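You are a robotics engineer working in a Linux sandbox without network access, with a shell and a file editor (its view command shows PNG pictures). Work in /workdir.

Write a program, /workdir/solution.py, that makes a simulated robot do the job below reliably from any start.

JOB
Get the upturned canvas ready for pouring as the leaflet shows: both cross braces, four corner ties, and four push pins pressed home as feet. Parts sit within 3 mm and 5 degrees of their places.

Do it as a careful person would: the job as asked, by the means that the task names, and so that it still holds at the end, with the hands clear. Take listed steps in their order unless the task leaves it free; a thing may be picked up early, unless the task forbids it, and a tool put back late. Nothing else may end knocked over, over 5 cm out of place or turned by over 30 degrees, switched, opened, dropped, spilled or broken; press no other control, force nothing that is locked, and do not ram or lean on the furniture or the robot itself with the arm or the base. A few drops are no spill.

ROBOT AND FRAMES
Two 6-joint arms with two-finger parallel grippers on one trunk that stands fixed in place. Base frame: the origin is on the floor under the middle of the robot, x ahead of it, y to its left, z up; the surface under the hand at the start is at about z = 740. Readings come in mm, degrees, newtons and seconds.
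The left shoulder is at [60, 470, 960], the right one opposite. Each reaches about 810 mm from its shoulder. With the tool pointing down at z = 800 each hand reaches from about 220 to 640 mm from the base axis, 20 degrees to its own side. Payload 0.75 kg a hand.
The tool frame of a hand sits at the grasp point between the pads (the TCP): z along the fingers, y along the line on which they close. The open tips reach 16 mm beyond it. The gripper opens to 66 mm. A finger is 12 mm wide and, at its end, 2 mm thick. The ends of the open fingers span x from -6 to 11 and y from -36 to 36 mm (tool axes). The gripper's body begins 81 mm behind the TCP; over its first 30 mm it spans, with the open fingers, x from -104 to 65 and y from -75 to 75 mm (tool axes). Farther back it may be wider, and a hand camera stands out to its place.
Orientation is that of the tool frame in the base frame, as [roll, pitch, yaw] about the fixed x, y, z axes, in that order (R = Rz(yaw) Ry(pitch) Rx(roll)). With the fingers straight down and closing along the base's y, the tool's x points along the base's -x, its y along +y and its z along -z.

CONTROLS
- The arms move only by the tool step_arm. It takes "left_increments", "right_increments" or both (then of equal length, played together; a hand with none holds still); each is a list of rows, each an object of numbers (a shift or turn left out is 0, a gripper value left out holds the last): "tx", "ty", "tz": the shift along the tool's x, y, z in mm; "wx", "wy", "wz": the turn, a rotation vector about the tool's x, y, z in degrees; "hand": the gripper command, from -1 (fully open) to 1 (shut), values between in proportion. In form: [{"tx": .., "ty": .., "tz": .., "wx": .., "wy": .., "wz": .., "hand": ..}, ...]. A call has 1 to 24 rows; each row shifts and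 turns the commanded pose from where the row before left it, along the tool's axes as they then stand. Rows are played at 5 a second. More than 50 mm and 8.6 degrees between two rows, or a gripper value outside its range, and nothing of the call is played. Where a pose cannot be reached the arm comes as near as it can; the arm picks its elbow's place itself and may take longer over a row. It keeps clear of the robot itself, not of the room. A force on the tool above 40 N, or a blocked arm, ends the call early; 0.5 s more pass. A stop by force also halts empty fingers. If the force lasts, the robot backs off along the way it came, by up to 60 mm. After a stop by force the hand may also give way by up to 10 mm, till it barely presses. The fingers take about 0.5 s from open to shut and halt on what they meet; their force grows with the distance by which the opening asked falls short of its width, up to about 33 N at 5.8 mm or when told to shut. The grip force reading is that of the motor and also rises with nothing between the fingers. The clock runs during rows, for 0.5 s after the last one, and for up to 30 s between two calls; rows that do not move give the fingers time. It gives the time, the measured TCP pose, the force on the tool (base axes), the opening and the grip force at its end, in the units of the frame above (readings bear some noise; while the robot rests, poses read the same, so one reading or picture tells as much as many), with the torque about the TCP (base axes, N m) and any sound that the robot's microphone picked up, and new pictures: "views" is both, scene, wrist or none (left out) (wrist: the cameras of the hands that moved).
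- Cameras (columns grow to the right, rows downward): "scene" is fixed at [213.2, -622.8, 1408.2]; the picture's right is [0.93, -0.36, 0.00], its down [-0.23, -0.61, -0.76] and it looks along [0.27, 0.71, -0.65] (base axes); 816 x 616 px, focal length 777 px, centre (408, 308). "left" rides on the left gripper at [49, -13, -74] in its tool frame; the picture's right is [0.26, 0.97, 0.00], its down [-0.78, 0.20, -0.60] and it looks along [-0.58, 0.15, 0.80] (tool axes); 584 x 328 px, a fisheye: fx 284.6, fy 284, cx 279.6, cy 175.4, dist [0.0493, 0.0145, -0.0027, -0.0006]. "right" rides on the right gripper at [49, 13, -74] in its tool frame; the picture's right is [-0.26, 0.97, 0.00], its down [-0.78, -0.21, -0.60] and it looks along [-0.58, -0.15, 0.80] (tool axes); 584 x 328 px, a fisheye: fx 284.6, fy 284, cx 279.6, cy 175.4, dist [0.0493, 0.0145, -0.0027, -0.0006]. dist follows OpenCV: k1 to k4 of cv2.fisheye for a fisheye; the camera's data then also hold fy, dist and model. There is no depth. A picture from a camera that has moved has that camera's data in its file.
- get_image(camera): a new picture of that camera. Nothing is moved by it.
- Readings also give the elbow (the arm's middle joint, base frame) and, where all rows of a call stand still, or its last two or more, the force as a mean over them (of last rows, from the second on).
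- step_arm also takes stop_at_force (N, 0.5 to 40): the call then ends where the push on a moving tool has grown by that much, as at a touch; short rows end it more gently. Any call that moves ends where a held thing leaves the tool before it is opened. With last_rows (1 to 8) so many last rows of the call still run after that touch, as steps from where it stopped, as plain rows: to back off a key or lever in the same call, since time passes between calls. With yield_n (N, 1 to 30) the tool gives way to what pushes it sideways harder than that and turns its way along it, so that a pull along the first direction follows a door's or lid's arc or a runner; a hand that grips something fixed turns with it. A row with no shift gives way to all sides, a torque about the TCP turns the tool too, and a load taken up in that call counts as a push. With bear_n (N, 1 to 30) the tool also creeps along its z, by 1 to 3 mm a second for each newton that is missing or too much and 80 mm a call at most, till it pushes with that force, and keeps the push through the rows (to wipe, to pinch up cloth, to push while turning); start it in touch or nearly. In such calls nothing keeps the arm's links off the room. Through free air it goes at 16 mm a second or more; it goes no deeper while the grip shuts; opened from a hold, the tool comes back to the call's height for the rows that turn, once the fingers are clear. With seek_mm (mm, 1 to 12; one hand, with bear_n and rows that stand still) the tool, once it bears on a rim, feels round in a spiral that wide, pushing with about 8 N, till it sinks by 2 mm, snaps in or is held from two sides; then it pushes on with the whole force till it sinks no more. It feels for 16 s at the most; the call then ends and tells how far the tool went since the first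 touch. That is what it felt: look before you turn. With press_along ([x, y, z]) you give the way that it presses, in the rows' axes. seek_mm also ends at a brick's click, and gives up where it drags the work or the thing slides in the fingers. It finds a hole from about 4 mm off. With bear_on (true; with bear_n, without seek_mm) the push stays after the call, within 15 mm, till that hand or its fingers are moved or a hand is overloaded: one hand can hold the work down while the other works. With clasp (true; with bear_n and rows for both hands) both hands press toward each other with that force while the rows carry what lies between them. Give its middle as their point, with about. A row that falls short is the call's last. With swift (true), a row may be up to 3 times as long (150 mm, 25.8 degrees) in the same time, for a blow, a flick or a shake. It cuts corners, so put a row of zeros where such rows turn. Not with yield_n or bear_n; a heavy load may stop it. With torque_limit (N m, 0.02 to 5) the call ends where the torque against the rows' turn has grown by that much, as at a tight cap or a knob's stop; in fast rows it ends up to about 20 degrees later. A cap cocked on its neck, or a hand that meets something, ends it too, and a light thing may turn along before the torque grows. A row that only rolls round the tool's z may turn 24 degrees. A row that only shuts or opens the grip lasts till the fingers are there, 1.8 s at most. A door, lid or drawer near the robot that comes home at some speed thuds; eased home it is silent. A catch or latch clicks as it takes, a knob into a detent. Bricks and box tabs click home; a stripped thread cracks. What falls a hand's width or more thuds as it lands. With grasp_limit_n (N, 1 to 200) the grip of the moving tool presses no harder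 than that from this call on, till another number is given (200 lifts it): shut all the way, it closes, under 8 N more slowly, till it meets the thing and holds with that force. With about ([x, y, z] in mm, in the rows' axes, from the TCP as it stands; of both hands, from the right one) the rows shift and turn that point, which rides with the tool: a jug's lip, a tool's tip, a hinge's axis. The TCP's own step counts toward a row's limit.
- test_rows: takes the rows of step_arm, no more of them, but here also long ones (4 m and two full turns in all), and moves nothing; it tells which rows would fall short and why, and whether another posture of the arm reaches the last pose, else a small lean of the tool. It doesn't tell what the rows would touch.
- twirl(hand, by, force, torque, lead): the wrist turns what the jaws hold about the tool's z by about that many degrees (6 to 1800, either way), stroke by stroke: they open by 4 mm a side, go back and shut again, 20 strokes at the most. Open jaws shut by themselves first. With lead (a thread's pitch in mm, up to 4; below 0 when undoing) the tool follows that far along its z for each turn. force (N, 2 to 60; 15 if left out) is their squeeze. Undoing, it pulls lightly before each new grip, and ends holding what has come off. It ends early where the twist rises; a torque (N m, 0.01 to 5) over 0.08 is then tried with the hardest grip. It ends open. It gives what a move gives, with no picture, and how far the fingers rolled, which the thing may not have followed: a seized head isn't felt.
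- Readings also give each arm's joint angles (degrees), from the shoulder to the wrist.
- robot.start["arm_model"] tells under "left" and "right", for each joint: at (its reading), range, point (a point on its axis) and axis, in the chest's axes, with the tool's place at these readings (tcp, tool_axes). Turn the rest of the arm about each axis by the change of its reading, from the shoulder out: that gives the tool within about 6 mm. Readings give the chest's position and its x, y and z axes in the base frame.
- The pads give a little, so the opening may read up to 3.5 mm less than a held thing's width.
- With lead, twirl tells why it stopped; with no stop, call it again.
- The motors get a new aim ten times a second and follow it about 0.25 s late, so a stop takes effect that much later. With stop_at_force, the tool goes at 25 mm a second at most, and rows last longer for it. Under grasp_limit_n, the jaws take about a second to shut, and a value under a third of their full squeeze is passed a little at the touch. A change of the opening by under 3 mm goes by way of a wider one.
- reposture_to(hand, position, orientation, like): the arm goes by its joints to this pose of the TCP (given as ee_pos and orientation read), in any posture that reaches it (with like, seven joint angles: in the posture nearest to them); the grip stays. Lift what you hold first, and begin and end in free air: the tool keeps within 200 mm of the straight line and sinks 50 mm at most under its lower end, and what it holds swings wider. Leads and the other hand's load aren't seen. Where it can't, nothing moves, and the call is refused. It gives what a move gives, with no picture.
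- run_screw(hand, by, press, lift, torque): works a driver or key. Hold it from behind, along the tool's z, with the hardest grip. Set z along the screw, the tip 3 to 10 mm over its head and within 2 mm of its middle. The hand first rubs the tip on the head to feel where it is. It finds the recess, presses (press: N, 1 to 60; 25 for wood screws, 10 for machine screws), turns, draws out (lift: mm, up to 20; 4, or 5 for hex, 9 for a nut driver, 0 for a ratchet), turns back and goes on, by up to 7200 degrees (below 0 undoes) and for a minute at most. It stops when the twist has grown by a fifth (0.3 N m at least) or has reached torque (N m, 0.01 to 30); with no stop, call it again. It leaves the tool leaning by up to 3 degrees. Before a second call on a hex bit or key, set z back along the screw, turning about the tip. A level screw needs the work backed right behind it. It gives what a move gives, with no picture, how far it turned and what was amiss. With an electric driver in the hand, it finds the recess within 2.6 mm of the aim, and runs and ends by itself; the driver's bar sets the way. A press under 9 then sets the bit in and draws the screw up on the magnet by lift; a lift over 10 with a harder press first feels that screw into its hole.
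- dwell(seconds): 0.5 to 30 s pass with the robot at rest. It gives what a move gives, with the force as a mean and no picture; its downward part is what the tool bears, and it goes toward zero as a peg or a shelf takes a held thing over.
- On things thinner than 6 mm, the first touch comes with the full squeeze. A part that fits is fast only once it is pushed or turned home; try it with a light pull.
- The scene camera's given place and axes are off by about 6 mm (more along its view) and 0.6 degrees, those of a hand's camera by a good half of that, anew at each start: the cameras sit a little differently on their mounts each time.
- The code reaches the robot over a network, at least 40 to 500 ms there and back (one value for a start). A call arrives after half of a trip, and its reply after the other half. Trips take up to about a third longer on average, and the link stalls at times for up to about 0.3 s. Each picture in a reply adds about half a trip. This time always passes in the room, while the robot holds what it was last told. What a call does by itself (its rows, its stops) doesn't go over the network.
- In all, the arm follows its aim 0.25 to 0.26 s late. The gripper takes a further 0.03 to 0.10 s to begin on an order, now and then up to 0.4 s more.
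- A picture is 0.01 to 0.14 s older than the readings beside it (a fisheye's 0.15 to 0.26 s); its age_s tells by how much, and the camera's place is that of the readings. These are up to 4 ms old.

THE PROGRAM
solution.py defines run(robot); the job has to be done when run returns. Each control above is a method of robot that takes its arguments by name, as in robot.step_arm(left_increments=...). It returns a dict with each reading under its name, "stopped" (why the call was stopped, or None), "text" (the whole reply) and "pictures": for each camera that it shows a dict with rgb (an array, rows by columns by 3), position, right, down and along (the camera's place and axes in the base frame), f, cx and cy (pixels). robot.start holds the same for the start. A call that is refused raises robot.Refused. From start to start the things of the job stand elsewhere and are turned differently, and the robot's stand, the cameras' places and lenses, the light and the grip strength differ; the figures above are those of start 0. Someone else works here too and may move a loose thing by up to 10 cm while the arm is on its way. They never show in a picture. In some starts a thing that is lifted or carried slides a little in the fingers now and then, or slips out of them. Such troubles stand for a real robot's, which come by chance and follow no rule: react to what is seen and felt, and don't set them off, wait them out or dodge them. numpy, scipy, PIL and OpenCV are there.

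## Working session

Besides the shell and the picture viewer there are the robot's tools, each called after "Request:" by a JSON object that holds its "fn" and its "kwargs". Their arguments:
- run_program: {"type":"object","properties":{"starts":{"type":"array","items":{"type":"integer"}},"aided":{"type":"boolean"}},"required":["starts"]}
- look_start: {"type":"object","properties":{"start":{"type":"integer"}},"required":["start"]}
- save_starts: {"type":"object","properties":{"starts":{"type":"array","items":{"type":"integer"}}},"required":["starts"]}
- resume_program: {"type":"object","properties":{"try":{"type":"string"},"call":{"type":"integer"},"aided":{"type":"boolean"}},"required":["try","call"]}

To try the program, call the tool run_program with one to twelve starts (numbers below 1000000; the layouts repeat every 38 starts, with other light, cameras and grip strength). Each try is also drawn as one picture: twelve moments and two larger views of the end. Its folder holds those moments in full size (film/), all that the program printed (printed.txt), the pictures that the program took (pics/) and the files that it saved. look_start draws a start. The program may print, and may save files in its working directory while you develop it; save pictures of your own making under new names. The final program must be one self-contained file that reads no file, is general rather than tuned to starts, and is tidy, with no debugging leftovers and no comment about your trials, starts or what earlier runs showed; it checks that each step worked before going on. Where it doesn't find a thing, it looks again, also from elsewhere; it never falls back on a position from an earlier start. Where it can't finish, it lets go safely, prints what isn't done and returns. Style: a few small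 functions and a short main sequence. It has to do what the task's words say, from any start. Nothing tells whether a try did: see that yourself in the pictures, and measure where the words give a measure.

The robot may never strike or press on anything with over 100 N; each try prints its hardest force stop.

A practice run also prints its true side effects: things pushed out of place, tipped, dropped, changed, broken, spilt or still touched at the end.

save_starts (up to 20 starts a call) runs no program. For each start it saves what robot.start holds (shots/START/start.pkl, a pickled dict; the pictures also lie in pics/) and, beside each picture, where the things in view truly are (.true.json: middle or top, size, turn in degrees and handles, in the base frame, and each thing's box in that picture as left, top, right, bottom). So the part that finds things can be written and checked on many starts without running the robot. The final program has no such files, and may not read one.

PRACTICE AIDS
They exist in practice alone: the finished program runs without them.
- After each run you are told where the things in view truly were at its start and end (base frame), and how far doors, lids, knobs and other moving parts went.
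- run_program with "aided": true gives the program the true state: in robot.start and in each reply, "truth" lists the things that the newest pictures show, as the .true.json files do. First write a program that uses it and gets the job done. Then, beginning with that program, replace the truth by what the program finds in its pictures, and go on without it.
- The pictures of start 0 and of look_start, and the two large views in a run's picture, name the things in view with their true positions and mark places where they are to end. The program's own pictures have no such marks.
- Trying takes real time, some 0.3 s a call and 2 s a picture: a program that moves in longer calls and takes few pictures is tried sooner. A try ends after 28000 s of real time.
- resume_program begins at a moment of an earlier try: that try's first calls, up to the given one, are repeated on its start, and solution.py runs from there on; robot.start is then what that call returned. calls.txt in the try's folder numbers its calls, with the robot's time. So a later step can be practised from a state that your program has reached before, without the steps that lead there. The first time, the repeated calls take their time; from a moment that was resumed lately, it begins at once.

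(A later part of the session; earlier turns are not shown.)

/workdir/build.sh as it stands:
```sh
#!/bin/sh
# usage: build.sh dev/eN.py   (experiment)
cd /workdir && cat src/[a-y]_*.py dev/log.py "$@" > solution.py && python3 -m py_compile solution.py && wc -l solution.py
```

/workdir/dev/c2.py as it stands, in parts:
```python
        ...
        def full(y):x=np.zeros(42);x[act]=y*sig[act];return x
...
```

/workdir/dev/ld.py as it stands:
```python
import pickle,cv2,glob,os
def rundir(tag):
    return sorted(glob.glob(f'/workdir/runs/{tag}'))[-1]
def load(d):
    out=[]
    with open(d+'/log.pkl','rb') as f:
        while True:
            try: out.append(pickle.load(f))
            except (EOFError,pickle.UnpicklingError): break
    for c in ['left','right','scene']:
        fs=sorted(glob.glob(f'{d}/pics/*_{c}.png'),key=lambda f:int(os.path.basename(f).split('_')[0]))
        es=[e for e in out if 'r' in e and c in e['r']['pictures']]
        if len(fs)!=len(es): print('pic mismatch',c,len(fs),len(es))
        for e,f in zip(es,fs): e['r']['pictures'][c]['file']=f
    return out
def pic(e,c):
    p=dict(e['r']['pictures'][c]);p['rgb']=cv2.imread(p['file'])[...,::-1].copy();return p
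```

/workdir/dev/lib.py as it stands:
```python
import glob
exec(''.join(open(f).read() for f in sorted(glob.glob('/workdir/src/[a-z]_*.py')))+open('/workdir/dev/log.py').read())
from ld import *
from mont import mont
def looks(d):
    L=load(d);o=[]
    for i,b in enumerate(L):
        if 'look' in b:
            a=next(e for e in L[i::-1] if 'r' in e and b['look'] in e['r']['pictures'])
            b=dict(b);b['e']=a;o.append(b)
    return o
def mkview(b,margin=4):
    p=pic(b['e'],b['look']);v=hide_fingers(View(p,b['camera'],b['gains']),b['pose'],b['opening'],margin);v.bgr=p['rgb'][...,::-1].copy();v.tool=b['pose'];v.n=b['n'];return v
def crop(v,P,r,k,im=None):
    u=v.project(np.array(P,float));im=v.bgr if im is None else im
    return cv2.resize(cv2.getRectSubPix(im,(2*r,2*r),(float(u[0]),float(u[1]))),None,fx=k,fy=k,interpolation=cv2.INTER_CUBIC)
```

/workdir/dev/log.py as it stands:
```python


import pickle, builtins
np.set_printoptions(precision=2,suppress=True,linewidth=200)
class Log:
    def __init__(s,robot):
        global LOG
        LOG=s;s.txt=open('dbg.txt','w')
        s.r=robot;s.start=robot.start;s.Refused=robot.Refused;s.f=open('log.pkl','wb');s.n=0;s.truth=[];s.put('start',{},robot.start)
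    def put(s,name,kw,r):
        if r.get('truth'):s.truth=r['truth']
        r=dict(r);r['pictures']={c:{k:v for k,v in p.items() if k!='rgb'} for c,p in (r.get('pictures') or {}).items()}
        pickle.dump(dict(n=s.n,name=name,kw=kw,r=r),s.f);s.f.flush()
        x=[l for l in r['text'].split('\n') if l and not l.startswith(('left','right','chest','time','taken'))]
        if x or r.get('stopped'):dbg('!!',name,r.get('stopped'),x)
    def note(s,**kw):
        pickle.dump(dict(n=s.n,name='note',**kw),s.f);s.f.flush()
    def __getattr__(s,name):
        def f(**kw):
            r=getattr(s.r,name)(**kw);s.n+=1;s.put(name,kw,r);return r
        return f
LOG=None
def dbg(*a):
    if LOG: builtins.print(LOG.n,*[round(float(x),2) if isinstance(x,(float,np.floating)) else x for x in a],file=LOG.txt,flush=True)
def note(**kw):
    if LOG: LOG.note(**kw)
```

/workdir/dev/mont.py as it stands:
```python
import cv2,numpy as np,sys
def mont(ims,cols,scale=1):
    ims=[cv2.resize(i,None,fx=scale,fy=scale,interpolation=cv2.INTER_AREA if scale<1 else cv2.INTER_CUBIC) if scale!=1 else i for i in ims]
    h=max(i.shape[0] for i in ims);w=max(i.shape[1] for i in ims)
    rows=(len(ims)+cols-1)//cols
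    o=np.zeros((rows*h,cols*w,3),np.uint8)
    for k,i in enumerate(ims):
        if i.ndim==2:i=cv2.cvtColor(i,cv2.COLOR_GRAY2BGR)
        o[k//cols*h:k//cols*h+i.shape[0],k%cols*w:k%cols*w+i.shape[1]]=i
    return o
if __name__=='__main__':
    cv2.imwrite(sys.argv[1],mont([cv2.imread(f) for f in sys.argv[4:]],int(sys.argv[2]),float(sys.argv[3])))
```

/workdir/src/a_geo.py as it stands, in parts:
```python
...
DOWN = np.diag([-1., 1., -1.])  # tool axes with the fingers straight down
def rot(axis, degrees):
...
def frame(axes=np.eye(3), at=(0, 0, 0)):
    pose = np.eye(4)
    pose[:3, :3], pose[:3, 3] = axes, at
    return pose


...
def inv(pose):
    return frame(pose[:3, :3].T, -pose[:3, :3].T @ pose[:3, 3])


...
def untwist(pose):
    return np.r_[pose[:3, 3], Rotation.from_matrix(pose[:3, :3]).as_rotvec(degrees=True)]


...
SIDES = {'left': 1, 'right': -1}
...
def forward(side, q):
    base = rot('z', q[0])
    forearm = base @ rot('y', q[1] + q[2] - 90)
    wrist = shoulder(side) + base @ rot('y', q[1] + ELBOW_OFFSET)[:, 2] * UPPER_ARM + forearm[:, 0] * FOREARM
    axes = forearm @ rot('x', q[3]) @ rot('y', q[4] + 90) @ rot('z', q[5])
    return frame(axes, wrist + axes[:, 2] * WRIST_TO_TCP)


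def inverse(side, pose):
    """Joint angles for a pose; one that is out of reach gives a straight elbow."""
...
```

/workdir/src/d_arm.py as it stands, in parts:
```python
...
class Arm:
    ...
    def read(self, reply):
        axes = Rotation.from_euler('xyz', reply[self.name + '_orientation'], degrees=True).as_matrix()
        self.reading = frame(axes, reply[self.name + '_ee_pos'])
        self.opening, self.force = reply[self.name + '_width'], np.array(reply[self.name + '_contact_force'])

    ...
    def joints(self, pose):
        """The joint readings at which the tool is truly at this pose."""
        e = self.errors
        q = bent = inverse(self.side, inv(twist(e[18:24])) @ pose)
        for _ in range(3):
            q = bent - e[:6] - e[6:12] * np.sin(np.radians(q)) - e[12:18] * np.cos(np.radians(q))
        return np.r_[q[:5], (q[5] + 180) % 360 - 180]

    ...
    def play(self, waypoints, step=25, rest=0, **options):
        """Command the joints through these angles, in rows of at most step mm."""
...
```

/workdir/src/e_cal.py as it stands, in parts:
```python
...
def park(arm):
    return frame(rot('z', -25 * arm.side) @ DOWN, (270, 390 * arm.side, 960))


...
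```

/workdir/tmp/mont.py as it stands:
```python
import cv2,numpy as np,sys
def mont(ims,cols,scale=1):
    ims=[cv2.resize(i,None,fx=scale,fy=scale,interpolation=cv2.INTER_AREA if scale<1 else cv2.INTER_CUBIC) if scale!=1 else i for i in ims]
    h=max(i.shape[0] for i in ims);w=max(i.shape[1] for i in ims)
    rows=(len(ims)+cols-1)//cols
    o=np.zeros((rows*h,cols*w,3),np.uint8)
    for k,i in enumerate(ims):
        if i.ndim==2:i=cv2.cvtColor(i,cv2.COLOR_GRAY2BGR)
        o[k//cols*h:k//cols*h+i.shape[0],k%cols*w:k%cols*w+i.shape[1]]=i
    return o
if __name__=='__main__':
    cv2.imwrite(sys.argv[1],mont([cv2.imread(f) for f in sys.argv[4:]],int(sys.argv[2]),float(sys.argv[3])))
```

Request:
{"fn": "run_program", "kwargs": {"starts": [16,5]}}

```text
start 16: the program ran to its end; ended at 455 s after 341 calls; force stops 0; side effects: none; picture: runs/008_start16/film.png
truly, at the start (base frame, mm): upturned canvas middle [435.0, 52.0, 759.0], turned -90.0 degrees; cross brace middle [435.0, 198.0, 751.0], turned 180.0 degrees; cross brace middle [435.0, 246.0, 751.0], turned 180.0 degrees; corner tie middle [309.0, -162.0, 750.0], turned -122.0 degrees; corner tie middle [409.0, -146.0, 750.0], turned -92.0 degrees; corner tie middle [461.0, -146.0, 750.0], turned -89.0 degrees; corner tie middle [513.0, -146.0, 750.0], turned -94.0 degrees; red push pin middle [268.0, 136.0, 749.0], turned 136.0 degrees; red push pin middle [409.0, 296.0, 767.0], turned 90.0 degrees; red push pin middle [294.0, 275.0, 751.0], turned -77.0 degrees; red push pin middle [582.0, 172.0, 749.0], turned 176.0 degrees; prep board middle [435.0, 52.0, 748.0], turned -90.0 degrees; yellow t-shirt middle [412.0, 430.0, 763.0], its own corners (two of the hem, then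 the upper outer ends) [[321.0, 439.0, 742.0], [370.0, 361.0, 755.0], [437.0, 329.0, 751.0], [410.0, 537.0, 741.0]], the middle of its top edge [503.0, 366.0, 754.0], 24% lying open; purple t-shirt middle [399.0, -347.0, 761.0], its own corners (two of the hem, then the upper outer ends) [[356.0, -355.0, 745.0], [342.0, -328.0, 742.0], [385.0, -392.0, 741.0], [342.0, -274.0, 741.0]], the middle of its top edge [438.0, -358.0, 746.0], 27% lying open; leaflet middle [693.0, 52.0, 873.0], turned -90.0 degrees
truly, at the end (base frame, mm): upturned canvas middle [435.0, 52.0, 759.0], turned -90.0 degrees; cross brace middle [435.0, 198.0, 751.0], turned 180.0 degrees; cross brace middle [435.0, 246.0, 751.0], turned 180.0 degrees; corner tie middle [309.0, -162.0, 750.0], turned -122.0 degrees; corner tie middle [409.0, -146.0, 750.0], turned -92.0 degrees; corner tie middle [461.0, -146.0, 750.0], turned -89.0 degrees; corner tie middle [513.0, -146.0, 750.0], turned -94.0 degrees; red push pin middle [268.0, 136.0, 749.0], turned 136.0 degrees; red push pin middle [409.0, 296.0, 767.0], turned 90.0 degrees; red push pin middle [294.0, 275.0, 751.0], turned -77.0 degrees; red push pin middle [582.0, 172.0, 749.0], turned 176.0 degrees; purple t-shirt middle [399.0, -347.0, 761.0], its own corners (two of the hem, then the upper outer ends) [[356.0, -355.0, 745.0], [342.0, -328.0, 742.0], [385.0, -392.0, 741.0], [342.0, -274.0, 741.0]], the middle of its top edge [438.0, -358.0, 746.0], 27% lying open; yellow t-shirt middle [412.0, 430.0, 763.0], its own corners (two of the hem, then the upper outer ends) [[321.0, 439.0, 742.0], [370.0, 361.0, 755.0], [437.0, 329.0, 751.0], [410.0, 537.0, 741.0]], the middle of its top edge [503.0, 366.0, 754.0], 24% lying open; teal paint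 jar middle [350.0, -550.0, 772.0], turned -100.0 degrees; gold paint jar middle [335.0, -635.0, 772.0], turned -83.0 degrees; pink paint jar middle [425.0, -615.0, 772.0], turned -87.0 degrees

start 5: the program ran to its end; ended at 460 s after 341 calls; force stops 0; side effects: none; picture: runs/008_start5/film.png
truly, at the start (base frame, mm): upturned canvas middle [435.0, 2.0, 759.0], turned -90.0 degrees; cross brace middle [435.0, 148.0, 751.0], turned -180.0 degrees; cross brace middle [435.0, 196.0, 751.0], turned -180.0 degrees; corner tie middle [357.0, -196.0, 750.0], turned -87.0 degrees; corner tie middle [409.0, -196.0, 750.0], turned -92.0 degrees; corner tie middle [461.0, -196.0, 750.0], turned -89.0 degrees; corner tie middle [512.0, -233.0, 750.0], turned 89.0 degrees; red push pin middle [271.0, -30.0, 749.0], turned 115.0 degrees; red push pin middle [634.0, 291.0, 749.0], turned -51.0 degrees; red push pin middle [586.0, 235.0, 759.0], turned 122.0 degrees; red push pin middle [548.0, 202.0, 755.0], turned -128.0 degrees; yellow t-shirt middle [412.0, 380.0, 763.0], its own corners (two of the hem, then the upper outer ends) [[321.0, 389.0, 742.0], [370.0, 311.0, 755.0], [437.0, 279.0, 751.0], [410.0, 487.0, 741.0]], the middle of its top edge [503.0, 316.0, 754.0], 24% lying open; purple t-shirt middle [399.0, -397.0, 761.0], its own corners (two of the hem, then the upper outer ends) [[356.0, -405.0, 745.0], [342.0, -378.0, 742.0], [385.0, -442.0, 741.0], [342.0, -324.0, 741.0]], the middle of its top edge [438.0, -408.0, 746.0], 27% lying open; prep board middle [435.0, 2.0, 748.0], turned -90.0 degrees; leaflet middle [693.0, 2.0, 873.0], turned -90.0 degrees; folded teal t-shirt middle [650.0, -379.0, 770.0], turned -89.0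 degrees
truly, at the end (base frame, mm): upturned canvas middle [365.0, 93.0, 759.0], turned -103.0 degrees; cross brace middle [431.0, 199.0, 762.0], turned 170.0 degrees; cross brace middle [437.0, 219.0, 751.0], turned 179.0 degrees; corner tie middle [355.0, -191.0, 750.0], turned -88.0 degrees; corner tie middle [407.0, -191.0, 750.0], turned -93.0 degrees; corner tie middle [459.0, -192.0, 750.0], turned -90.0 degrees; corner tie middle [510.0, -229.0, 750.0], turned 89.0 degrees; red push pin middle [174.0, 23.0, 55.0], turned -61.0 degrees; red push pin middle [634.0, 291.0, 749.0], turned -51.0 degrees; red push pin middle [586.0, 235.0, 759.0], turned 122.0 degrees; red push pin middle [548.0, 204.0, 755.0], turned -91.0 degrees; purple t-shirt middle [399.0, -397.0, 761.0], its own corners (two of the hem, then the upper outer ends) [[356.0, -405.0, 745.0], [342.0, -378.0, 742.0], [385.0, -442.0, 741.0], [342.0, -324.0, 741.0]], the middle of its top edge [438.0, -408.0, 746.0], 27% lying open; yellow t-shirt middle [412.0, 380.0, 763.0], its own corners (two of the hem, then the upper outer ends) [[321.0, 389.0, 742.0], [370.0, 311.0, 755.0], [437.0, 279.0, 751.0], [410.0, 487.0, 741.0]], the middle of its top edge [503.0, 316.0, 754.0], 24% lying open; teal paint jar middle [350.0, -600.0, 772.0], turned -100.0 degrees; gold paint jar middle [335.0, -685.0, 772.0], turned -83.0 degrees; pink paint jar middle [425.0, -665.0, 772.0], turned -87.0 degrees
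```

View /workdir/runs/008_start5/film.png

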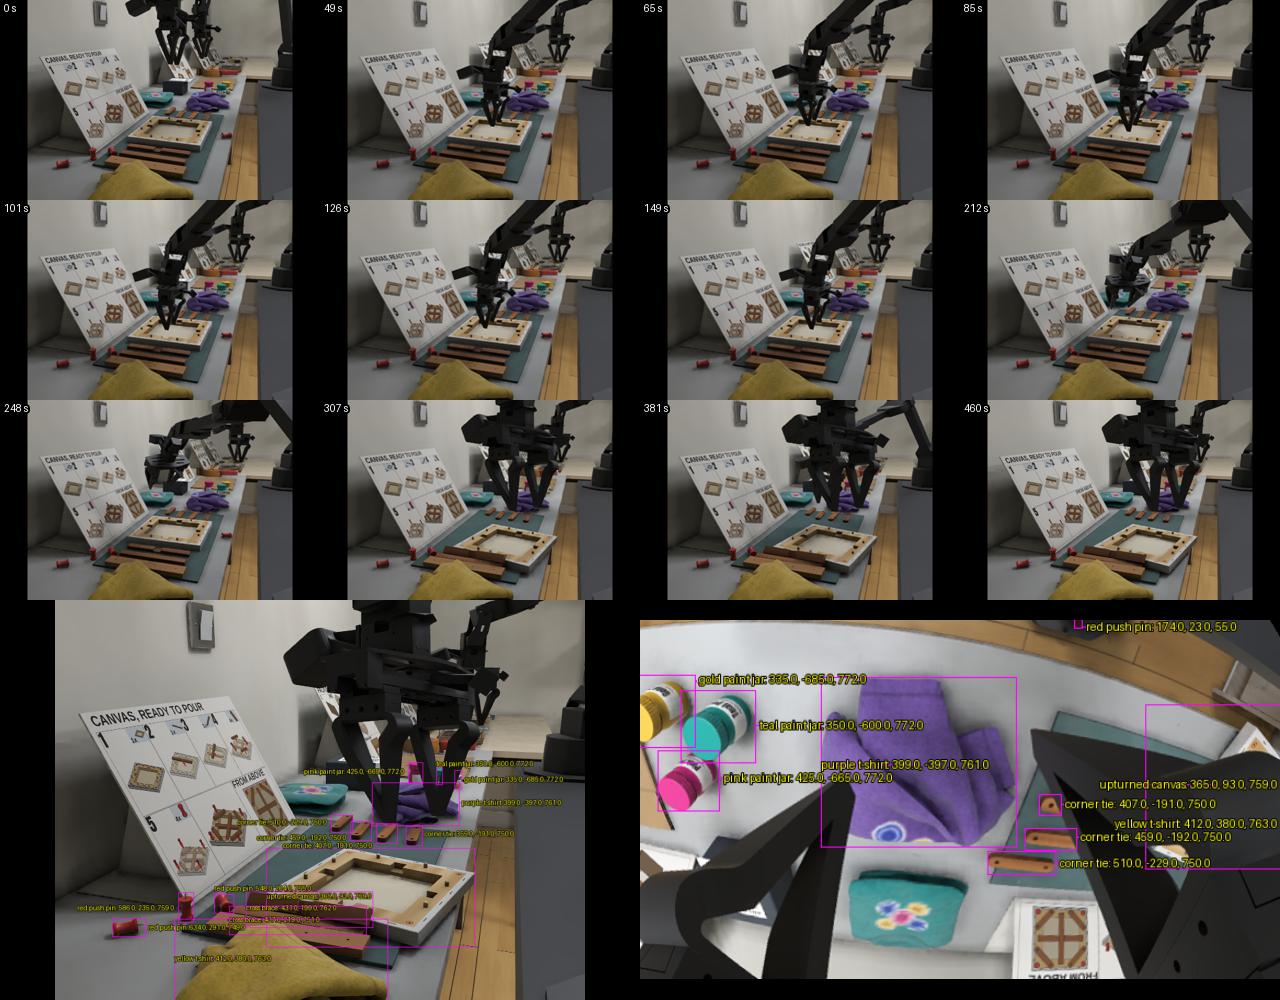

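```bash
cd /workdir/dev && cat > i1.py <<'E'
from lib import *
import sys
L=load(rundir('008_start5'))
for e in L:
    if 'r' in e and (e['n']%10==0 or 222<e['n']<232) and e['n']<240:
        r=e['r'];print(e['n'],r['time_s'],r['left_ee_pos'],r['left_contact_force'],r['right_ee_pos'],len(e['kw'].get('left_increments',[])))
E
python3 i1.py; cat ../runs/008_start5/dbg.txt
```

```text
0 0.0 [372.7, 189.4, 1012.0] [0.3, 0.2, -0.2] [377.4, -176.3, 992.6] 0
10 45.3 [386.8, 120.1, 856.4] [-1.8, 2.4, 0.1] [269.1, -388.1, 959.9] 1
20 55.5 [392.7, 120.6, 845.3] [1.6, -2.3, -0.3] [269.1, -388.3, 960.0] 1
30 65.8 [399.7, 116.8, 846.0] [-2.6, 1.7, -0.4] [269.1, -388.3, 960.0] 1
40 76.0 [395.5, 120.3, 841.4] [-2.7, 3.5, 1.2] [269.1, -388.4, 960.1] 1
50 86.2 [398.1, 124.0, 832.9] [-1.2, 1.1, -0.3] [269.1, -388.4, 960.1] 1
60 96.5 [402.6, 119.4, 834.5] [-1.2, 1.0, -0.1] [269.1, -388.5, 960.2] 1
70 106.7 [402.7, 120.8, 835.7] [2.0, -2.0, 1.1] [269.1, -388.5, 960.2] 1
80 116.9 [402.8, 120.5, 832.0] [-2.1, 1.2, -0.4] [269.1, -388.5, 960.2] 1
90 127.2 [406.6, 115.6, 836.7] [1.5, -0.8, 1.4] [269.1, -388.5, 960.2] 1
100 137.4 [399.2, 113.6, 833.4] [-2.5, 2.6, 0.6] [269.1, -388.5, 960.3] 1
110 147.6 [392.2, 102.3, 833.2] [-1.5, 0.6, -1.2] [269.1, -388.5, 960.3] 1
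120 193.4 [486.4, 1.8, 855.6] [-0.8, 0.1, -0.8] [269.1, -388.5, 960.3] 1
130 203.6 [477.4, -12.7, 855.0] [-2.2, 2.7, 0.7] [269.1, -388.5, 960.3] 1
140 213.9 [475.1, -22.4, 851.3] [-3.6, 3.5, -0.4] [269.1, -388.5, 960.3] 1
150 224.2 [480.1, -27.8, 860.9] [-1.1, 1.3, 0.8] [269.1, -388.5, 960.3] 1
160 234.3 [489.1, -30.7, 879.7] [-2.8, 3.5, -0.4] [269.1, -388.5, 960.3] 1
170 244.8 [491.6, -39.9, 898.0] [-3.2, 4.0, -0.7] [269.1, -388.5, 960.3] 1
180 255.1 [503.0, -48.7, 931.1] [-5.2, 6.0, -0.6] [269.1, -388.5, 960.3] 1
190 265.3 [513.2, -53.5, 960.5] [-3.4, 4.2, -1.0] [269.1, -388.5, 960.3] 1
200 275.6 [515.1, -75.2, 1006.4] [-5.1, 6.1, -0.9] [269.1, -388.5, 960.3] 1
210 287.1 [426.8, 24.9, 773.1] [7.9, -7.9, 11.1] [269.1, -388.5, 960.3] 1
220 297.2 [365.7, 94.1, 770.6] [8.3, -9.0, 13.0] [269.1, -388.5, 960.3] 1
223 300.3 [354.2, 107.1, 770.6] [7.2, -7.8, 11.4] [269.1, -388.5, 960.3] 1
224 301.3 [349.9, 111.8, 770.8] [7.1, -7.1, 9.2] [269.1, -388.5, 960.3] 1
225 302.4 [344.4, 117.5, 770.5] [7.0, -7.5, 9.8] [269.1, -388.5, 960.3] 1
226 303.5 [337.4, 127.1, 770.8] [4.9, -5.9, 9.6] [269.1, -388.5, 960.3] 1
227 304.5 [329.6, 135.2, 770.4] [6.0, -7.5, 9.0] [269.1, -388.5, 960.3] 1
228 307.5 [263.1, 395.3, 969.1] [1.9, -1.2, 0.4] [269.1, -388.5, 960.3] 11
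229 311.9 [261.9, 396.1, 968.9] [2.4, -2.3, 0.1] [418.5, -65.3, 850.1] 0
230 342.8 [260.9, 396.7, 968.4] [1.2, -0.8, -0.6] [420.0, -62.3, 849.7] 0
231 343.9 [260.9, 396.7, 968.4] [0.8, -0.4, -0.1] [427.2, -63.0, 853.3] 0
4 bias [ 0.01  0.3   0.28 -0.07 -0.8   0.34] [-47.58  30.9   85.43   0.07  63.88 -47.9 ]
117 bias [-0.32 -0.28  0.13 -0.27 -0.61 -0.06] [-49.43  44.59  67.03   7.98  39.75 -14.41]
226 !! step_arm None ['heard: thud']
230 bias [ 0.03  0.17 -0.36  0.43 -0.05 -0.1 ] [48.94 38.03 74.06 -1.24 58.16  4.44]
```

```bash
cd /workdir/dev && cat > plot.py <<'E'
import cv2,numpy as np
COL=[(0,0,255),(0,150,0),(255,0,0),(0,160,220),(200,0,200),(150,150,0),(0,0,0)]
def scatter(series,xr,yr,title='',w=400,h=300,line=False,grid=None):
    im=np.full((h,w,3),255,np.uint8)
    f=lambda x,y:(int((x-xr[0])/(xr[1]-xr[0])*w),int(h-(y-yr[0])/(yr[1]-yr[0])*h))
    if grid:
        for x in np.arange(np.ceil(xr[0]/grid[0]),xr[1]/grid[0])*grid[0]:cv2.line(im,f(x,yr[0]),f(x,yr[1]),(225,)*3)
        for y in np.arange(np.ceil(yr[0]/grid[1]),yr[1]/grid[1])*grid[1]:cv2.line(im,f(xr[0],y),f(xr[1],y),(225,)*3)
    cv2.line(im,f(xr[0],0),f(xr[1],0),(150,)*3);cv2.line(im,f(0,yr[0]),f(0,yr[1]),(150,)*3)
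    for k,(x,y) in enumerate(series):
        P=[f(a,b) for a,b in zip(x,y)]
        for p in P:cv2.circle(im,p,2,COL[k%7],-1)
        if line:cv2.polylines(im,[np.array(P,np.int32)],False,COL[k%7])
    cv2.putText(im,title,(5,15),0,.45,(0,0,0));cv2.rectangle(im,(0,0),(w-1,h-1),(0,0,0));return im
E
cat > i1.py <<'E'
from lib import *
from plot import *
S=[]
for t in ['008_start5','008_start16']:
    L=load(rundir(t))
    for key in [('left',0),('left',30),('right',10)]:
        E=[e for e in L if e.get('ident')==key][:70]
        S.append((np.array([e['lead'] for e in E]),np.array([e['dq'] for e in E])))
ims=[scatter([(a[:,j],b[:,j]) for a,b in S],(-1.2,1.2),(-1.2,1.2),f'j{j}',450,400,grid=(.2,.2)) for j in range(6)]
cv2.imwrite('../tmp/a.png',mont(ims,3))
E
python3 i1.py; cat ../runs/008_start16/dbg.txt
```

```text
4 bias [-0.15 -0.13  0.29 -0.23 -0.24 -0.15] [-47.41  31.33  85.42   0.23  63.33 -47.41]
117 bias [-0.12 -0.46  0.72 -0.51 -0.87  0.35] [-49.64  44.77  66.43   8.22  40.01 -14.81]
230 bias [ 0.08 -0.22  0.83 -0.38 -0.68  0.28] [48.89 38.43 72.88 -0.43 58.8   4.06]
```

View /workdir/tmp/a.png

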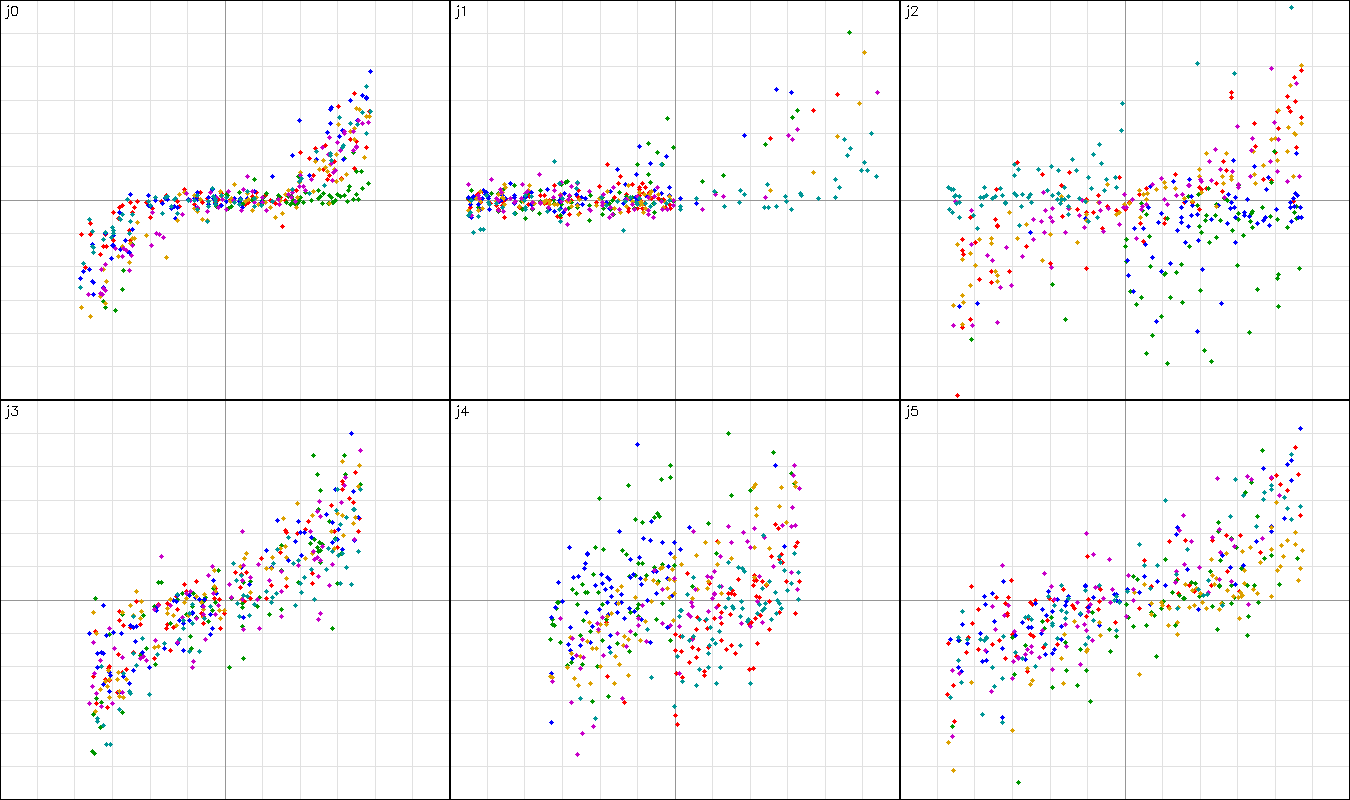

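```bash
cd /workdir/dev && cat > i1.py <<'E'
from lib import *
from plot import *
L=load(rundir('008_start5'))
prev=None
for i,e in enumerate(L):
    if e.get('ident')==('left',30):
        r=next(x for x in L[i::-1] if 'r' in x)
        if e['n']<160:print(e['n'],e['lead'],e['dq'],r['r']['left_joint angles'])
# regression on history
for t in ['008_start5','008_start16']:
  L=load(rundir(t))
  for key in [('left',0),('right',10)]:
    E=[e for e in L if e.get('ident')==key]
    X=np.array([e['lead'] for e in E]);Y=np.array([e['dq'] for e in E])
    for j in (2,4):
        A=np.c_[X[2:],X[1:-1,j],X[:-2,j],Y[1:-1,j],np.cumsum(Y[:,j])[1:-1],np.ones(len(X)-2)]
        c=np.linalg.lstsq(A,Y[2:,j],rcond=None)[0];print(j,c,np.std(A@c-Y[2:,j]).round(2),Y[:,j].std().round(2))
E
python3 i1.py
```

```text
118 [ 0.73 -0.95  0.53 -0.04 -0.5  -0.25] [ 0.07 -0.01  0.01  0.18 -0.39 -0.51] [49.4, 44.7, 0.0, 67.0, -8.1, 39.4, 14.8]
119 [-0.19 -0.57 -0.39 -0.12  0.62 -0.08] [-0.   -0.05 -0.51 -0.1   0.76 -0.31] [49.4, 44.6, 0.0, 66.5, -8.1, 40.1, 15.2]
120 [ 0.7  -1.04 -0.82 -0.68  0.22 -0.53] [ 0.17 -0.06 -0.84 -0.59  0.28 -0.28] [49.2, 44.6, 0.0, 65.6, -7.4, 40.4, 15.3]
121 [ 0.12  0.66 -0.32 -0.37  0.3  -0.05] [ 0.01  0.53 -0.72 -0.38  0.63 -0.22] [49.2, 45.1, 0.0, 64.9, -7.0, 41.1, 15.6]
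122 [-0.55 -0.92  0.45  0.52  0.52  0.02] [-0.54  0.07 -0.26  0.34  0.88 -0.1 ] [49.7, 45.1, 0.0, 64.7, -7.5, 41.9, 15.9]
123 [-0.54 -0.61  0.09  0.51 -0.2  -0.43] [-0.42 -0.09 -0.02  0.22 -0.05 -0.17] [50.1, 45.1, 0.0, 64.5, -7.6, 42.0, 15.9]
124 [ 0.4  -0.14  0.91 -0.1  -0.45  0.92] [-0.    0.02 -0.04  0.02 -0.19  0.25] [50.1, 45.1, 0.0, 64.5, -7.6, 41.8, 15.6]
125 [ 0.34 -0.23  0.   -0.44 -0.58 -0.57] [ 0.02  0.02 -0.28 -0.09 -0.4  -1.1 ] [50.1, 45.1, 0.0, 64.3, -7.6, 41.3, 16.8]
126 [ 0.1   0.22  0.68 -0.05 -0.44  0.05] [-0.02  0.05 -0.07 -0.01 -0.61 -0.16] [50.2, 45.2, 0.0, 64.2, -7.5, 40.8, 16.9]
127 [0.71 0.48 0.78 0.64 0.41 0.71] [ 0.01  0.33  0.11  0.75  0.65 -0.01] [50.1, 45.5, 0.0, 64.3, -8.3, 41.4, 16.9]
128 [-0.59  0.26  0.43 -0.17 -0.44  0.5 ] [-0.66  0.15 -0.09  0.04  0.16 -0.18] [50.8, 45.6, 0.0, 64.2, -8.2, 41.6, 17.0]
129 [ 0.55 -0.82  0.03 -0.15 -0.39  0.07] [-0.02 -0.06 -0.55 -0.11 -0.03  0.13] [50.8, 45.6, 0.0, 63.7, -8.2, 41.5, 17.0]
130 [ 0.36  0.15  0.9  -0.12 -0.65  0.16] [-0.01  0.11 -0.07 -0.01 -0.15 -0.09] [50.8, 45.7, 0.0, 63.6, -8.1, 41.4, 17.0]
131 [-0.5   0.63  0.43  0.1  -0.2   0.57] [-0.26  0.49 -0.12 -0.16  0.22  0.37] [51.1, 46.2, 0.0, 63.4, -8.0, 41.6, 16.8]
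132 [ 0.73 -1.08  0.6  -0.55 -0.47  0.46] [ 0.17  0.   -0.39 -0.67  0.05  0.17] [50.9, 46.2, 0.0, 63.0, -7.4, 41.6, 16.6]
133 [ 0.39 -0.61  0.49  0.5  -0.49  0.47] [ 0.14  0.02 -0.03  0.34 -0.13 -0.04] [50.8, 46.2, 0.0, 63.1, -7.7, 41.5, 16.6]
134 [-0.05 -0.39  0.44  0.5  -0.24  0.65] [-0.04 -0.09  0.07  0.54 -0.08  0.08] [50.8, 46.2, 0.0, 63.0, -8.3, 41.5, 16.5]
135 [ 0.77  0.93  0.4   0.46 -0.55  0.78] [ 0.1   1.   -0.16  0.34 -0.38  0.27] [50.7, 47.1, 0.0, 63.0, -8.5, 41.0, 16.2]
136 [ 0.43 -0.67  0.39  0.14 -0.19  0.45] [ 0.04 -0.05 -0.03  0.11 -0.1   0.05] [50.7, 47.1, 0.0, 62.9, -8.6, 41.0, 16.2]
137 [ 0.14 -0.65  0.21 -0.7  -0.52  0.64] [ 0.01  0.   -0.45 -0.91 -0.03  0.65] [50.7, 47.1, 0.0, 62.5, -7.8, 40.9, 15.5]
138 [-0.23 -1.08  0.81 -0.38 -0.31 -0.24] [-0.09  0.05 -0.12 -0.04 -0.26 -0.3 ] [50.8, 47.1, 0.0, 62.4, -7.7, 40.7, 15.8]
139 [ 0.69 -0.33  0.13 -0.29  0.64  0.26] [ 0.   -0.09 -0.22 -0.14  0.7   0.05] [50.8, 47.0, 0.0, 62.2, -7.6, 41.4, 15.8]
140 [-0.65 -0.35  0.41 -0.19 -0.39 -0.17] [-0.61 -0.02 -0.2  -0.22 -0.24 -0.07] [51.4, 47.1, 0.0, 61.9, -7.5, 41.2, 16.0]
141 [ 0.1  -1.1   0.68  0.18 -0.41  0.36] [-0.03  0.01 -0.16 -0.04  0.05  0.11] [51.4, 47.1, 0.0, 61.7, -7.4, 41.2, 15.8]
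142 [ 0.4  -0.94  0.23 -0.25  0.09  0.29] [ 0.01 -0.07 -0.11  0.    0.08  0.03] [51.4, 47.0, 0.0, 61.6, -7.3, 41.3, 15.8]
143 [ 0.5  -0.07  0.93 -0.7  -0.17 -0.31] [ 0.01  0.21 -0.41 -0.68  0.46 -0.42] [51.4, 47.2, 0.0, 61.3, -6.7, 41.7, 16.2]
144 [ 0.15 -0.82  0.12  0.56 -0.1   0.14] [-0.   -0.01 -0.09  0.47 -0.12 -0.08] [51.4, 47.2, 0.0, 61.1, -7.2, 41.7, 16.3]
145 [ 0.39 -0.72  0.27 -0.42 -0.5   0.71] [-0.02 -0.01 -0.44 -0.29  0.09  0.5 ] [51.4, 47.2, 0.0, 60.7, -6.9, 41.7, 15.7]
146 [ 0.64 -0.21  0.61  0.57 -0.37 -0.88] [ 0.25 -0.05 -0.08 -0.17 -0.12 -0.24] [51.2, 47.2, 0.0, 60.6, -6.7, 41.6, 16.0]
147 [ 0.5  -0.61  0.92  0.09 -0.41  0.5 ] [ 0.05  0.09 -0.11 -0.02 -0.4   0.08] [51.1, 47.2, 0.0, 60.5, -6.8, 41.2, 16.0]
148 [ 0.03 -0.11  0.39 -0.06 -0.61  0.58] [-0.04 -0.08  0.03  0.07 -0.25  0.01] [51.1, 47.2, 0.0, 60.5, -6.8, 41.0, 15.9]
149 [ 0.64 -0.56  0.01  0.5  -0.66  0.31] [ 0.03  0.02 -0.24  0.29 -0.24  0.01] [51.1, 47.2, 0.0, 60.3, -7.1, 40.7, 15.9]
150 [ 0.42 -0.38  0.67 -0.72  0.18  0.38] [-0.02  0.02 -0.08 -0.62  0.46  0.1 ] [51.1, 47.2, 0.0, 60.3, -6.3, 41.1, 15.7]
151 [ 0.2  -0.55  0.55  0.18 -0.   -0.59] [-0.   -0.01 -0.    0.02  0.21 -0.45] [51.1, 47.2, 0.0, 60.3, -6.4, 41.3, 16.2]
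152 [ 0.6  -0.85  0.09  0.3  -0.07  0.57] [ 0.03 -0.08 -0.06  0.18 -0.02  0.09] [51.1, 47.1, 0.0, 60.1, -6.6, 41.4, 16.2]
153 [ 0.52 -0.59  0.49 -0.69 -0.21  0.17] [-0.02  0.11 -0.22  0.01 -0.21 -0.34] [51.1, 47.2, 0.0, 60.0, -6.5, 41.1, 16.4]
154 [ 0.62 -0.8   0.06 -0.18  0.29  0.4 ] [ 0.02 -0.11 -0.63 -0.29  1.    0.02] [51.1, 47.1, 0.0, 59.3, -6.2, 42.1, 16.3]
155 [ 0.28 -0.76  0.15  0.02 -0.02  0.74] [ 0.03 -0.06 -0.82 -0.4   0.73  0.9 ] [51.1, 47.0, 0.0, 58.5, -6.0, 42.9, 15.7]
156 [ 0.21 -0.76  0.01  0.6  -0.07 -0.39] [ 0.02 -0.03 -0.37  0.1   0.21 -0.11] [51.1, 47.0, 0.0, 58.1, -6.0, 43.1, 15.6]
157 [ 0.04 -0.78  0.61  0.04 -0.11  0.51] [-0.01  0.04 -0.11  0.01  0.2   0.24] [51.1, 47.0, 0.0, 58.1, -6.0, 43.3, 15.4]
158 [ 0.69 -0.11  0.8   0.24 -0.35  0.5 ] [ 0.28 -0.02  0.29 -0.08 -0.58  0.47] [50.8, 47.0, 0.0, 58.2, -6.0, 42.8, 15.1]
159 [ 0.08 -0.72  0.22  0.3  -0.63  0.27] [ 0.04 -0.08 -0.44  0.33 -0.02  0.11] [50.7, 47.0, 0.0, 57.8, -6.2, 42.7, 14.8]
2 [ 0.01  0.01  0.48  0.05  0.01 -0.04 -0.08  0.01  0.18  0.02  0.01] 0.2 0.33
4 [-0.08 -0.01 -0.06 -0.04  0.73  0.04  0.21 -0.12  0.17  0.01 -0.29] 0.19 0.26
2 [ 0.01 -0.01  0.43 -0.02  0.19 -0.09 -0.   -0.04  0.16  0.01 -0.22] 0.22 0.28
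4 [-0.05 -0.01 -0.01  0.07  0.7   0.12 -0.25 -0.04  0.23  0.    0.21] 0.23 0.29
2 [-0.01  0.07  0.44  0.05 -0.01 -0.02 -0.08  0.03  0.23 -0.08 -0.05] 0.12 0.29
4 [ 0.01 -0.08 -0.06  0.03  0.81  0.04  0.13 -0.08 -0.12 -0.02  0.06] 0.15 0.34
2 [-0.04  0.02  0.4  -0.03 -0.07  0.01  0.12  0.06 -0.06  0.    0.39] 0.13 0.19
4 [ 0.02 -0.07 -0.05  0.02  0.76 -0.01  0.3  -0.09 -0.3   0.02 -0.39] 0.15 0.24
```

```bash
cd /workdir && cat > dev/e4.py <<'E'
def run(robot):
    robot=Log(robot)
    L,R=arms=[Arm(robot,n) for n in SIDES]
    for a in arms:a.play([a.joints(park(a))],step=40)
    a=L
    g=frame(rot('z',-40)@rot('y',-10)@DOWN,(400,100,900));q=a.joints(g)
    def row(T):return dict(zip(('tx','ty','tz','wx','wy','wz'),untwist(T).round(5).tolist()))
    def leg(q0,q1,n):
        P=[forward(1,x) for x in np.linspace(q0,q1,n+1)];return [row(inv(x)@y) for x,y in zip(P,P[1:])]
    a.play([q])
    d=np.array([1.5,2.5,2,1.5,-1.5,2])
    for n,split in [(1,1),(3,1),(12,1),(3,0),(12,0)]:
        out=[]
        for k in range(24):
            if split:
                robot.step_arm(left_increments=leg(q,q-d,n));r=robot.step_arm(left_increments=leg(q-d,q,n))
            else:r=robot.step_arm(left_increments=leg(q,q-d,n)+leg(q-d,q,n))
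            a.read(r);out.append(untwist(inv(g)@a.reading))
        out=np.array(out);note(cyc=(n,split),out=out)
        dbg(n,split,'mean',out.mean(0))
        for lag in (1,3,8):dbg('   lag',lag,np.sqrt(np.mean((out[lag:]-out[:-lag])**2,0)))
    # slow ramps, joint by joint
    cur=q.copy()
    for j in range(6):
        for s,n in ((1,16),(-1,24)):
            o=[]
            for k in range(n):
                nxt=cur+np.eye(6)[j]*s*(.12 if j in(1,2,5) else .08)
                a.read(robot.step_arm(left_increments=leg(cur,nxt,2)));cur=nxt
                o.append(inverse(1,a.reading)-q)
            o=np.array(o);note(ramp=(j,s),out=o);dbg(j,s,o[:,j])
E
./build.sh dev/e4.py
```

```text
651 solution.py
```

Request:
{"fn": "run_program", "kwargs": {"starts": [16], "aided": true}}

```text
start 16: the program ran to its end; ended at 756 s after 435 calls; force stops 0; side effects: none; picture: runs/009_start16/film.png
truly, at the start (base frame, mm): upturned canvas middle [435.0, 52.0, 759.0], turned -90.0 degrees; cross brace middle [435.0, 198.0, 751.0], turned 180.0 degrees; cross brace middle [435.0, 246.0, 751.0], turned 180.0 degrees; corner tie middle [309.0, -162.0, 750.0], turned -122.0 degrees; corner tie middle [409.0, -146.0, 750.0], turned -92.0 degrees; corner tie middle [461.0, -146.0, 750.0], turned -89.0 degrees; corner tie middle [513.0, -146.0, 750.0], turned -94.0 degrees; red push pin middle [268.0, 136.0, 749.0], turned 136.0 degrees; red push pin middle [409.0, 296.0, 767.0], turned 90.0 degrees; red push pin middle [294.0, 275.0, 751.0], turned -77.0 degrees; red push pin middle [582.0, 172.0, 749.0], turned 176.0 degrees; prep board middle [435.0, 52.0, 748.0], turned -90.0 degrees; yellow t-shirt middle [412.0, 430.0, 763.0],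 its own corners (two of the hem, then the upper outer ends) [[321.0, 439.0, 742.0], [370.0, 361.0, 755.0], [437.0, 329.0, 751.0], [410.0, 537.0, 741.0]], the middle of its top edge [503.0, 366.0, 754.0], 24% lying open; purple t-shirt middle [399.0, -347.0, 761.0], its own corners (two of the hem, then the upper outer ends) [[356.0, -355.0, 745.0], [342.0, -328.0, 742.0], [385.0, -392.0, 741.0], [342.0, -274.0, 741.0]], the middle of its top edge [438.0, -358.0, 746.0], 27% lying open; leaflet middle [693.0, 52.0, 873.0], turned -90.0 degrees
truly, at the end (base frame, mm): upturned canvas middle [435.0, 52.0, 759.0], turned -90.0 degrees; cross brace middle [435.0, 198.0, 751.0], turned 180.0 degrees; cross brace middle [435.0, 246.0, 751.0], turned 180.0 degrees; corner tie middle [309.0, -162.0, 750.0], turned -122.0 degrees; corner tie middle [409.0, -146.0, 750.0], turned -92.0 degrees; corner tie middle [461.0, -146.0, 750.0], turned -89.0 degrees; corner tie middle [513.0, -146.0, 750.0], turned -94.0 degrees; red push pin middle [268.0, 136.0, 749.0], turned 136.0 degrees; red push pin middle [409.0, 296.0, 767.0], turned 90.0 degrees; red push pin middle [294.0, 275.0, 751.0], turned -77.0 degrees; red push pin middle [582.0, 172.0, 749.0], turned 176.0 degrees; prep board middle [435.0, 52.0, 748.0], turned -90.0 degrees; purple t-shirt middle [399.0, -347.0, 761.0], its own corners (two of the hem, then the upper outer ends) [[356.0, -355.0, 745.0], [342.0, -328.0, 742.0], [385.0, -392.0, 741.0], [342.0, -274.0, 741.0]], the middle of its top edge [438.0, -358.0, 746.0], 27% lying open; teal paint jar middle [350.0, -550.0, 772.0], turned -100.0 degrees; leaflet middle [693.0, 52.0, 873.0], turned -90.0 degrees; gold paint jar middle [335.0, -635.0, 772.0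], turned -83.0 degrees
```

```bash
cd /workdir; cat runs/009_start16/dbg.txt
```

```text
51 1 1 mean [-2.75 -0.66 -5.37 -0.09 -0.47 -0.35]
51    lag 1 [0.66 0.85 0.64 0.17 0.14 0.15]
51    lag 3 [0.87 1.01 0.88 0.12 0.13 0.18]
51    lag 8 [0.88 1.07 0.9  0.17 0.14 0.11]
99 3 1 mean [-3.23 -2.08 -5.35 -0.1  -0.54 -0.11]
99    lag 1 [0.39 0.82 0.46 0.16 0.1  0.12]
99    lag 3 [0.41 0.7  0.77 0.21 0.11 0.12]
99    lag 8 [0.51 0.84 0.58 0.12 0.1  0.12]
147 12 1 mean [-3.13 -1.48 -7.44 -0.24 -0.6  -0.04]
147    lag 1 [0.66 0.77 0.85 0.13 0.23 0.19]
147    lag 3 [0.63 0.8  0.94 0.12 0.19 0.22]
147    lag 8 [0.77 0.96 1.74 0.13 0.22 0.17]
171 3 0 mean [ -3.15  -0.67 -10.45  -0.08  -0.57  -0.16]
171    lag 1 [0.55 0.62 0.62 0.09 0.12 0.2 ]
171    lag 3 [0.6  0.65 0.58 0.09 0.12 0.2 ]
171    lag 8 [0.54 0.67 0.63 0.09 0.14 0.18]
195 12 0 mean [ -2.9   -0.16 -12.58  -0.2   -0.58  -0.13]
195    lag 1 [1.15 0.53 1.25 0.16 0.34 0.24]
195    lag 3 [0.85 0.56 1.36 0.17 0.32 0.22]
195    lag 8 [0.88 0.94 1.83 0.22 0.26 0.23]
211 0 1 [0.08 0.19 0.21 0.27 0.28 0.38 0.46 0.55 0.62 0.69 0.81 0.81 0.83 0.84 0.98 0.98]
235 0 -1 [ 0.99  1.    1.01  1.02  1.02  1.01  1.03  1.02  0.96  0.94  0.82  0.7   0.69  0.59  0.57  0.44  0.43  0.38  0.37  0.28  0.19  0.11  0.06 -0.02]
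251 1 1 [-0.99 -0.98 -0.84 -0.91 -0.56 -0.5  -0.47 -0.34 -0.33  0.01 -0.03  0.03  0.29  0.33  0.32  0.31]
275 1 -1 [ 0.29  0.32  0.37  0.41  0.39  0.4   0.38  0.39  0.37  0.39  0.4   0.4   0.34  0.34  0.33  0.26  0.25  0.08  0.03 -0.17 -0.21 -0.29 -0.38 -0.45]
291 2 1 [-0.88 -0.82 -0.8  -0.76 -0.47 -0.34 -0.13 -0.08 -0.05  0.04  0.1   0.54  0.62  0.63  0.69  0.92]
315 2 -1 [ 0.94  0.94  0.93  0.95  0.83  0.75  0.59  0.5   0.41  0.37 -0.04 -0.38 -0.33 -0.44 -0.52 -0.8  -0.87 -1.08 -1.2  -1.25 -1.29 -1.68 -1.68 -1.71]
331 3 1 [0.13 0.13 0.12 0.43 0.43 0.43 0.44 0.77 0.86 0.88 0.88 0.75 1.12 1.12 1.12 1.12]
355 3 -1 [ 1.24  1.25  1.25  1.25  1.27  1.26  1.14  0.71  0.71  0.7   0.62  0.74  0.74  0.15  0.15  0.15  0.15  0.02  0.02  0.02  0.09  0.08  0.01 -0.5 ]
371 4 1 [2.06 2.07 2.09 2.1  2.81 2.84 2.87 2.77 2.65 2.63 2.72 3.46 3.34 3.37 3.39 3.41]
395 4 -1 [3.43 3.47 3.47 3.33 3.35 3.37 3.41 2.87 2.85 2.85 2.86 2.86 2.86 2.32 2.3  2.44 2.43 2.43 2.43 1.7  1.67 1.8  1.77 1.76]
411 5 1 [0.42 0.57 0.57 0.69 0.82 1.   1.   1.46 1.46 1.47 1.47 1.58 1.59 1.58 1.58 2.57]
435 5 -1 [ 2.58  2.58  2.51  2.41  2.41  2.4   2.4   2.17  2.18  1.94  1.94  1.7   1.71  1.48  1.49  1.28  1.29  0.48  0.47  0.48  0.48  0.49  0.29 -0.07]
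```

```bash
cd /workdir && cat > dev/e4.py <<'E'
def run(robot):
    robot=Log(robot)
    L,R=arms=[Arm(robot,n) for n in SIDES]
    L.play([L.joints(frame(rot('z',-30)@DOWN,(450,245,920)))],step=45)
    R.play([R.joints(frame(rot('z',30)@DOWN,(450,-245,920)))],step=45)
    def go(l,r,n):
        x=robot.step_arm(left_increments=[l]*n,right_increments=[r]*n);L.read(x);R.read(x);return L.reading,R.reading
    for key,rk in (('ty','wz'),('tz','wy')):
        a,b=go({key:1.5},{rk:.3},10)
        for t,w,k in [(.024,.004,3),(.044,.014,2),(.074,.024,2),(.144,.044,1),(.26,.074,1),(.55,.144,1)]:
            for _ in range(k):c,d=go({key:t},{rk:w},24)
            dbg(key,t,t*24*k,untwist(inv(a)@c),'|',w*24*k,untwist(inv(b)@d));a,b=c,d
    r=robot.test_rows(left_increments=[dict(tx=1.23456,wz=.123456)]*3);dbg(r['text'])
E
./build.sh dev/e4.py
```

```text
633 solution.py
```

Request:
{"fn": "run_program", "kwargs": {"starts": [16], "aided": true}}

```text
start 16: the program ran to its end; ended at 122 s after 25 calls; force stops 0; side effects: none; picture: runs/010_start16/film.png
truly, at the start (base frame, mm): upturned canvas middle [435.0, 52.0, 759.0], turned -90.0 degrees; cross brace middle [435.0, 198.0, 751.0], turned 180.0 degrees; cross brace middle [435.0, 246.0, 751.0], turned 180.0 degrees; corner tie middle [309.0, -162.0, 750.0], turned -122.0 degrees; corner tie middle [409.0, -146.0, 750.0], turned -92.0 degrees; corner tie middle [461.0, -146.0, 750.0], turned -89.0 degrees; corner tie middle [513.0, -146.0, 750.0], turned -94.0 degrees; red push pin middle [268.0, 136.0, 749.0], turned 136.0 degrees; red push pin middle [409.0, 296.0, 767.0], turned 90.0 degrees; red push pin middle [294.0, 275.0, 751.0], turned -77.0 degrees; red push pin middle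 [582.0, 172.0, 749.0], turned 176.0 degrees; prep board middle [435.0, 52.0, 748.0], turned -90.0 degrees; yellow t-shirt middle [412.0, 430.0, 763.0], its own corners (two of the hem, then the upper outer ends) [[321.0, 439.0, 742.0], [370.0, 361.0, 755.0], [437.0, 329.0, 751.0], [410.0, 537.0, 741.0]], the middle of its top edge [503.0, 366.0, 754.0], 24% lying open; purple t-shirt middle [399.0, -347.0, 761.0], its own corners (two of the hem, then the upper outer ends) [[356.0, -355.0, 745.0], [342.0, -328.0, 742.0], [385.0, -392.0, 741.0], [342.0, -274.0, 741.0]], the middle of its top edge [438.0, -358.0, 746.0], 27% lying open; leaflet middle [693.0, 52.0, 873.0], turned -90.0 degrees
truly, at the end (base frame, mm): upturned canvas middle [435.0, 52.0, 759.0], turned -90.0 degrees; cross brace middle [435.0, 198.0, 751.0], turned 180.0 degrees; cross brace middle [435.0, 246.0, 751.0], turned 180.0 degrees; corner tie middle [309.0, -162.0, 750.0], turned -122.0 degrees; corner tie middle [409.0, -146.0, 750.0], turned -92.0 degrees; corner tie middle [461.0, -146.0, 750.0], turned -89.0 degrees; corner tie middle [513.0, -146.0, 750.0], turned -94.0 degrees; red push pin middle [268.0, 136.0, 749.0], turned 136.0 degrees; red push pin middle [409.0, 296.0, 767.0], turned 90.0 degrees; red push pin middle [294.0, 275.0, 751.0], turned -77.0 degrees; red push pin middle [582.0, 172.0, 749.0], turned 176.0 degrees; purple t-shirt middle [399.0, -347.0, 761.0], its own corners (two of the hem, then the upper outer ends) [[356.0, -355.0, 745.0], [342.0, -328.0, 742.0], [385.0, -392.0, 741.0], [342.0, -274.0, 741.0]], the middle of its top edge [438.0, -358.0, 746.0], 27% lying open; yellow t-shirt middle [412.0, 430.0, 763.0], its own corners (two of the hem, then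 the upper outer ends) [[321.0, 439.0, 742.0], [370.0, 361.0, 755.0], [437.0, 329.0, 751.0], [410.0, 537.0, 741.0]], the middle of its top edge [503.0, 366.0, 754.0], 24% lying open; prep board middle [435.0, 52.0, 748.0], turned -90.0 degrees; folded teal t-shirt middle [650.0, -329.0, 770.0], turned -89.0 degrees; folded teal t-shirt middle [656.0, -324.0, 750.0], turned -91.0 degrees
```

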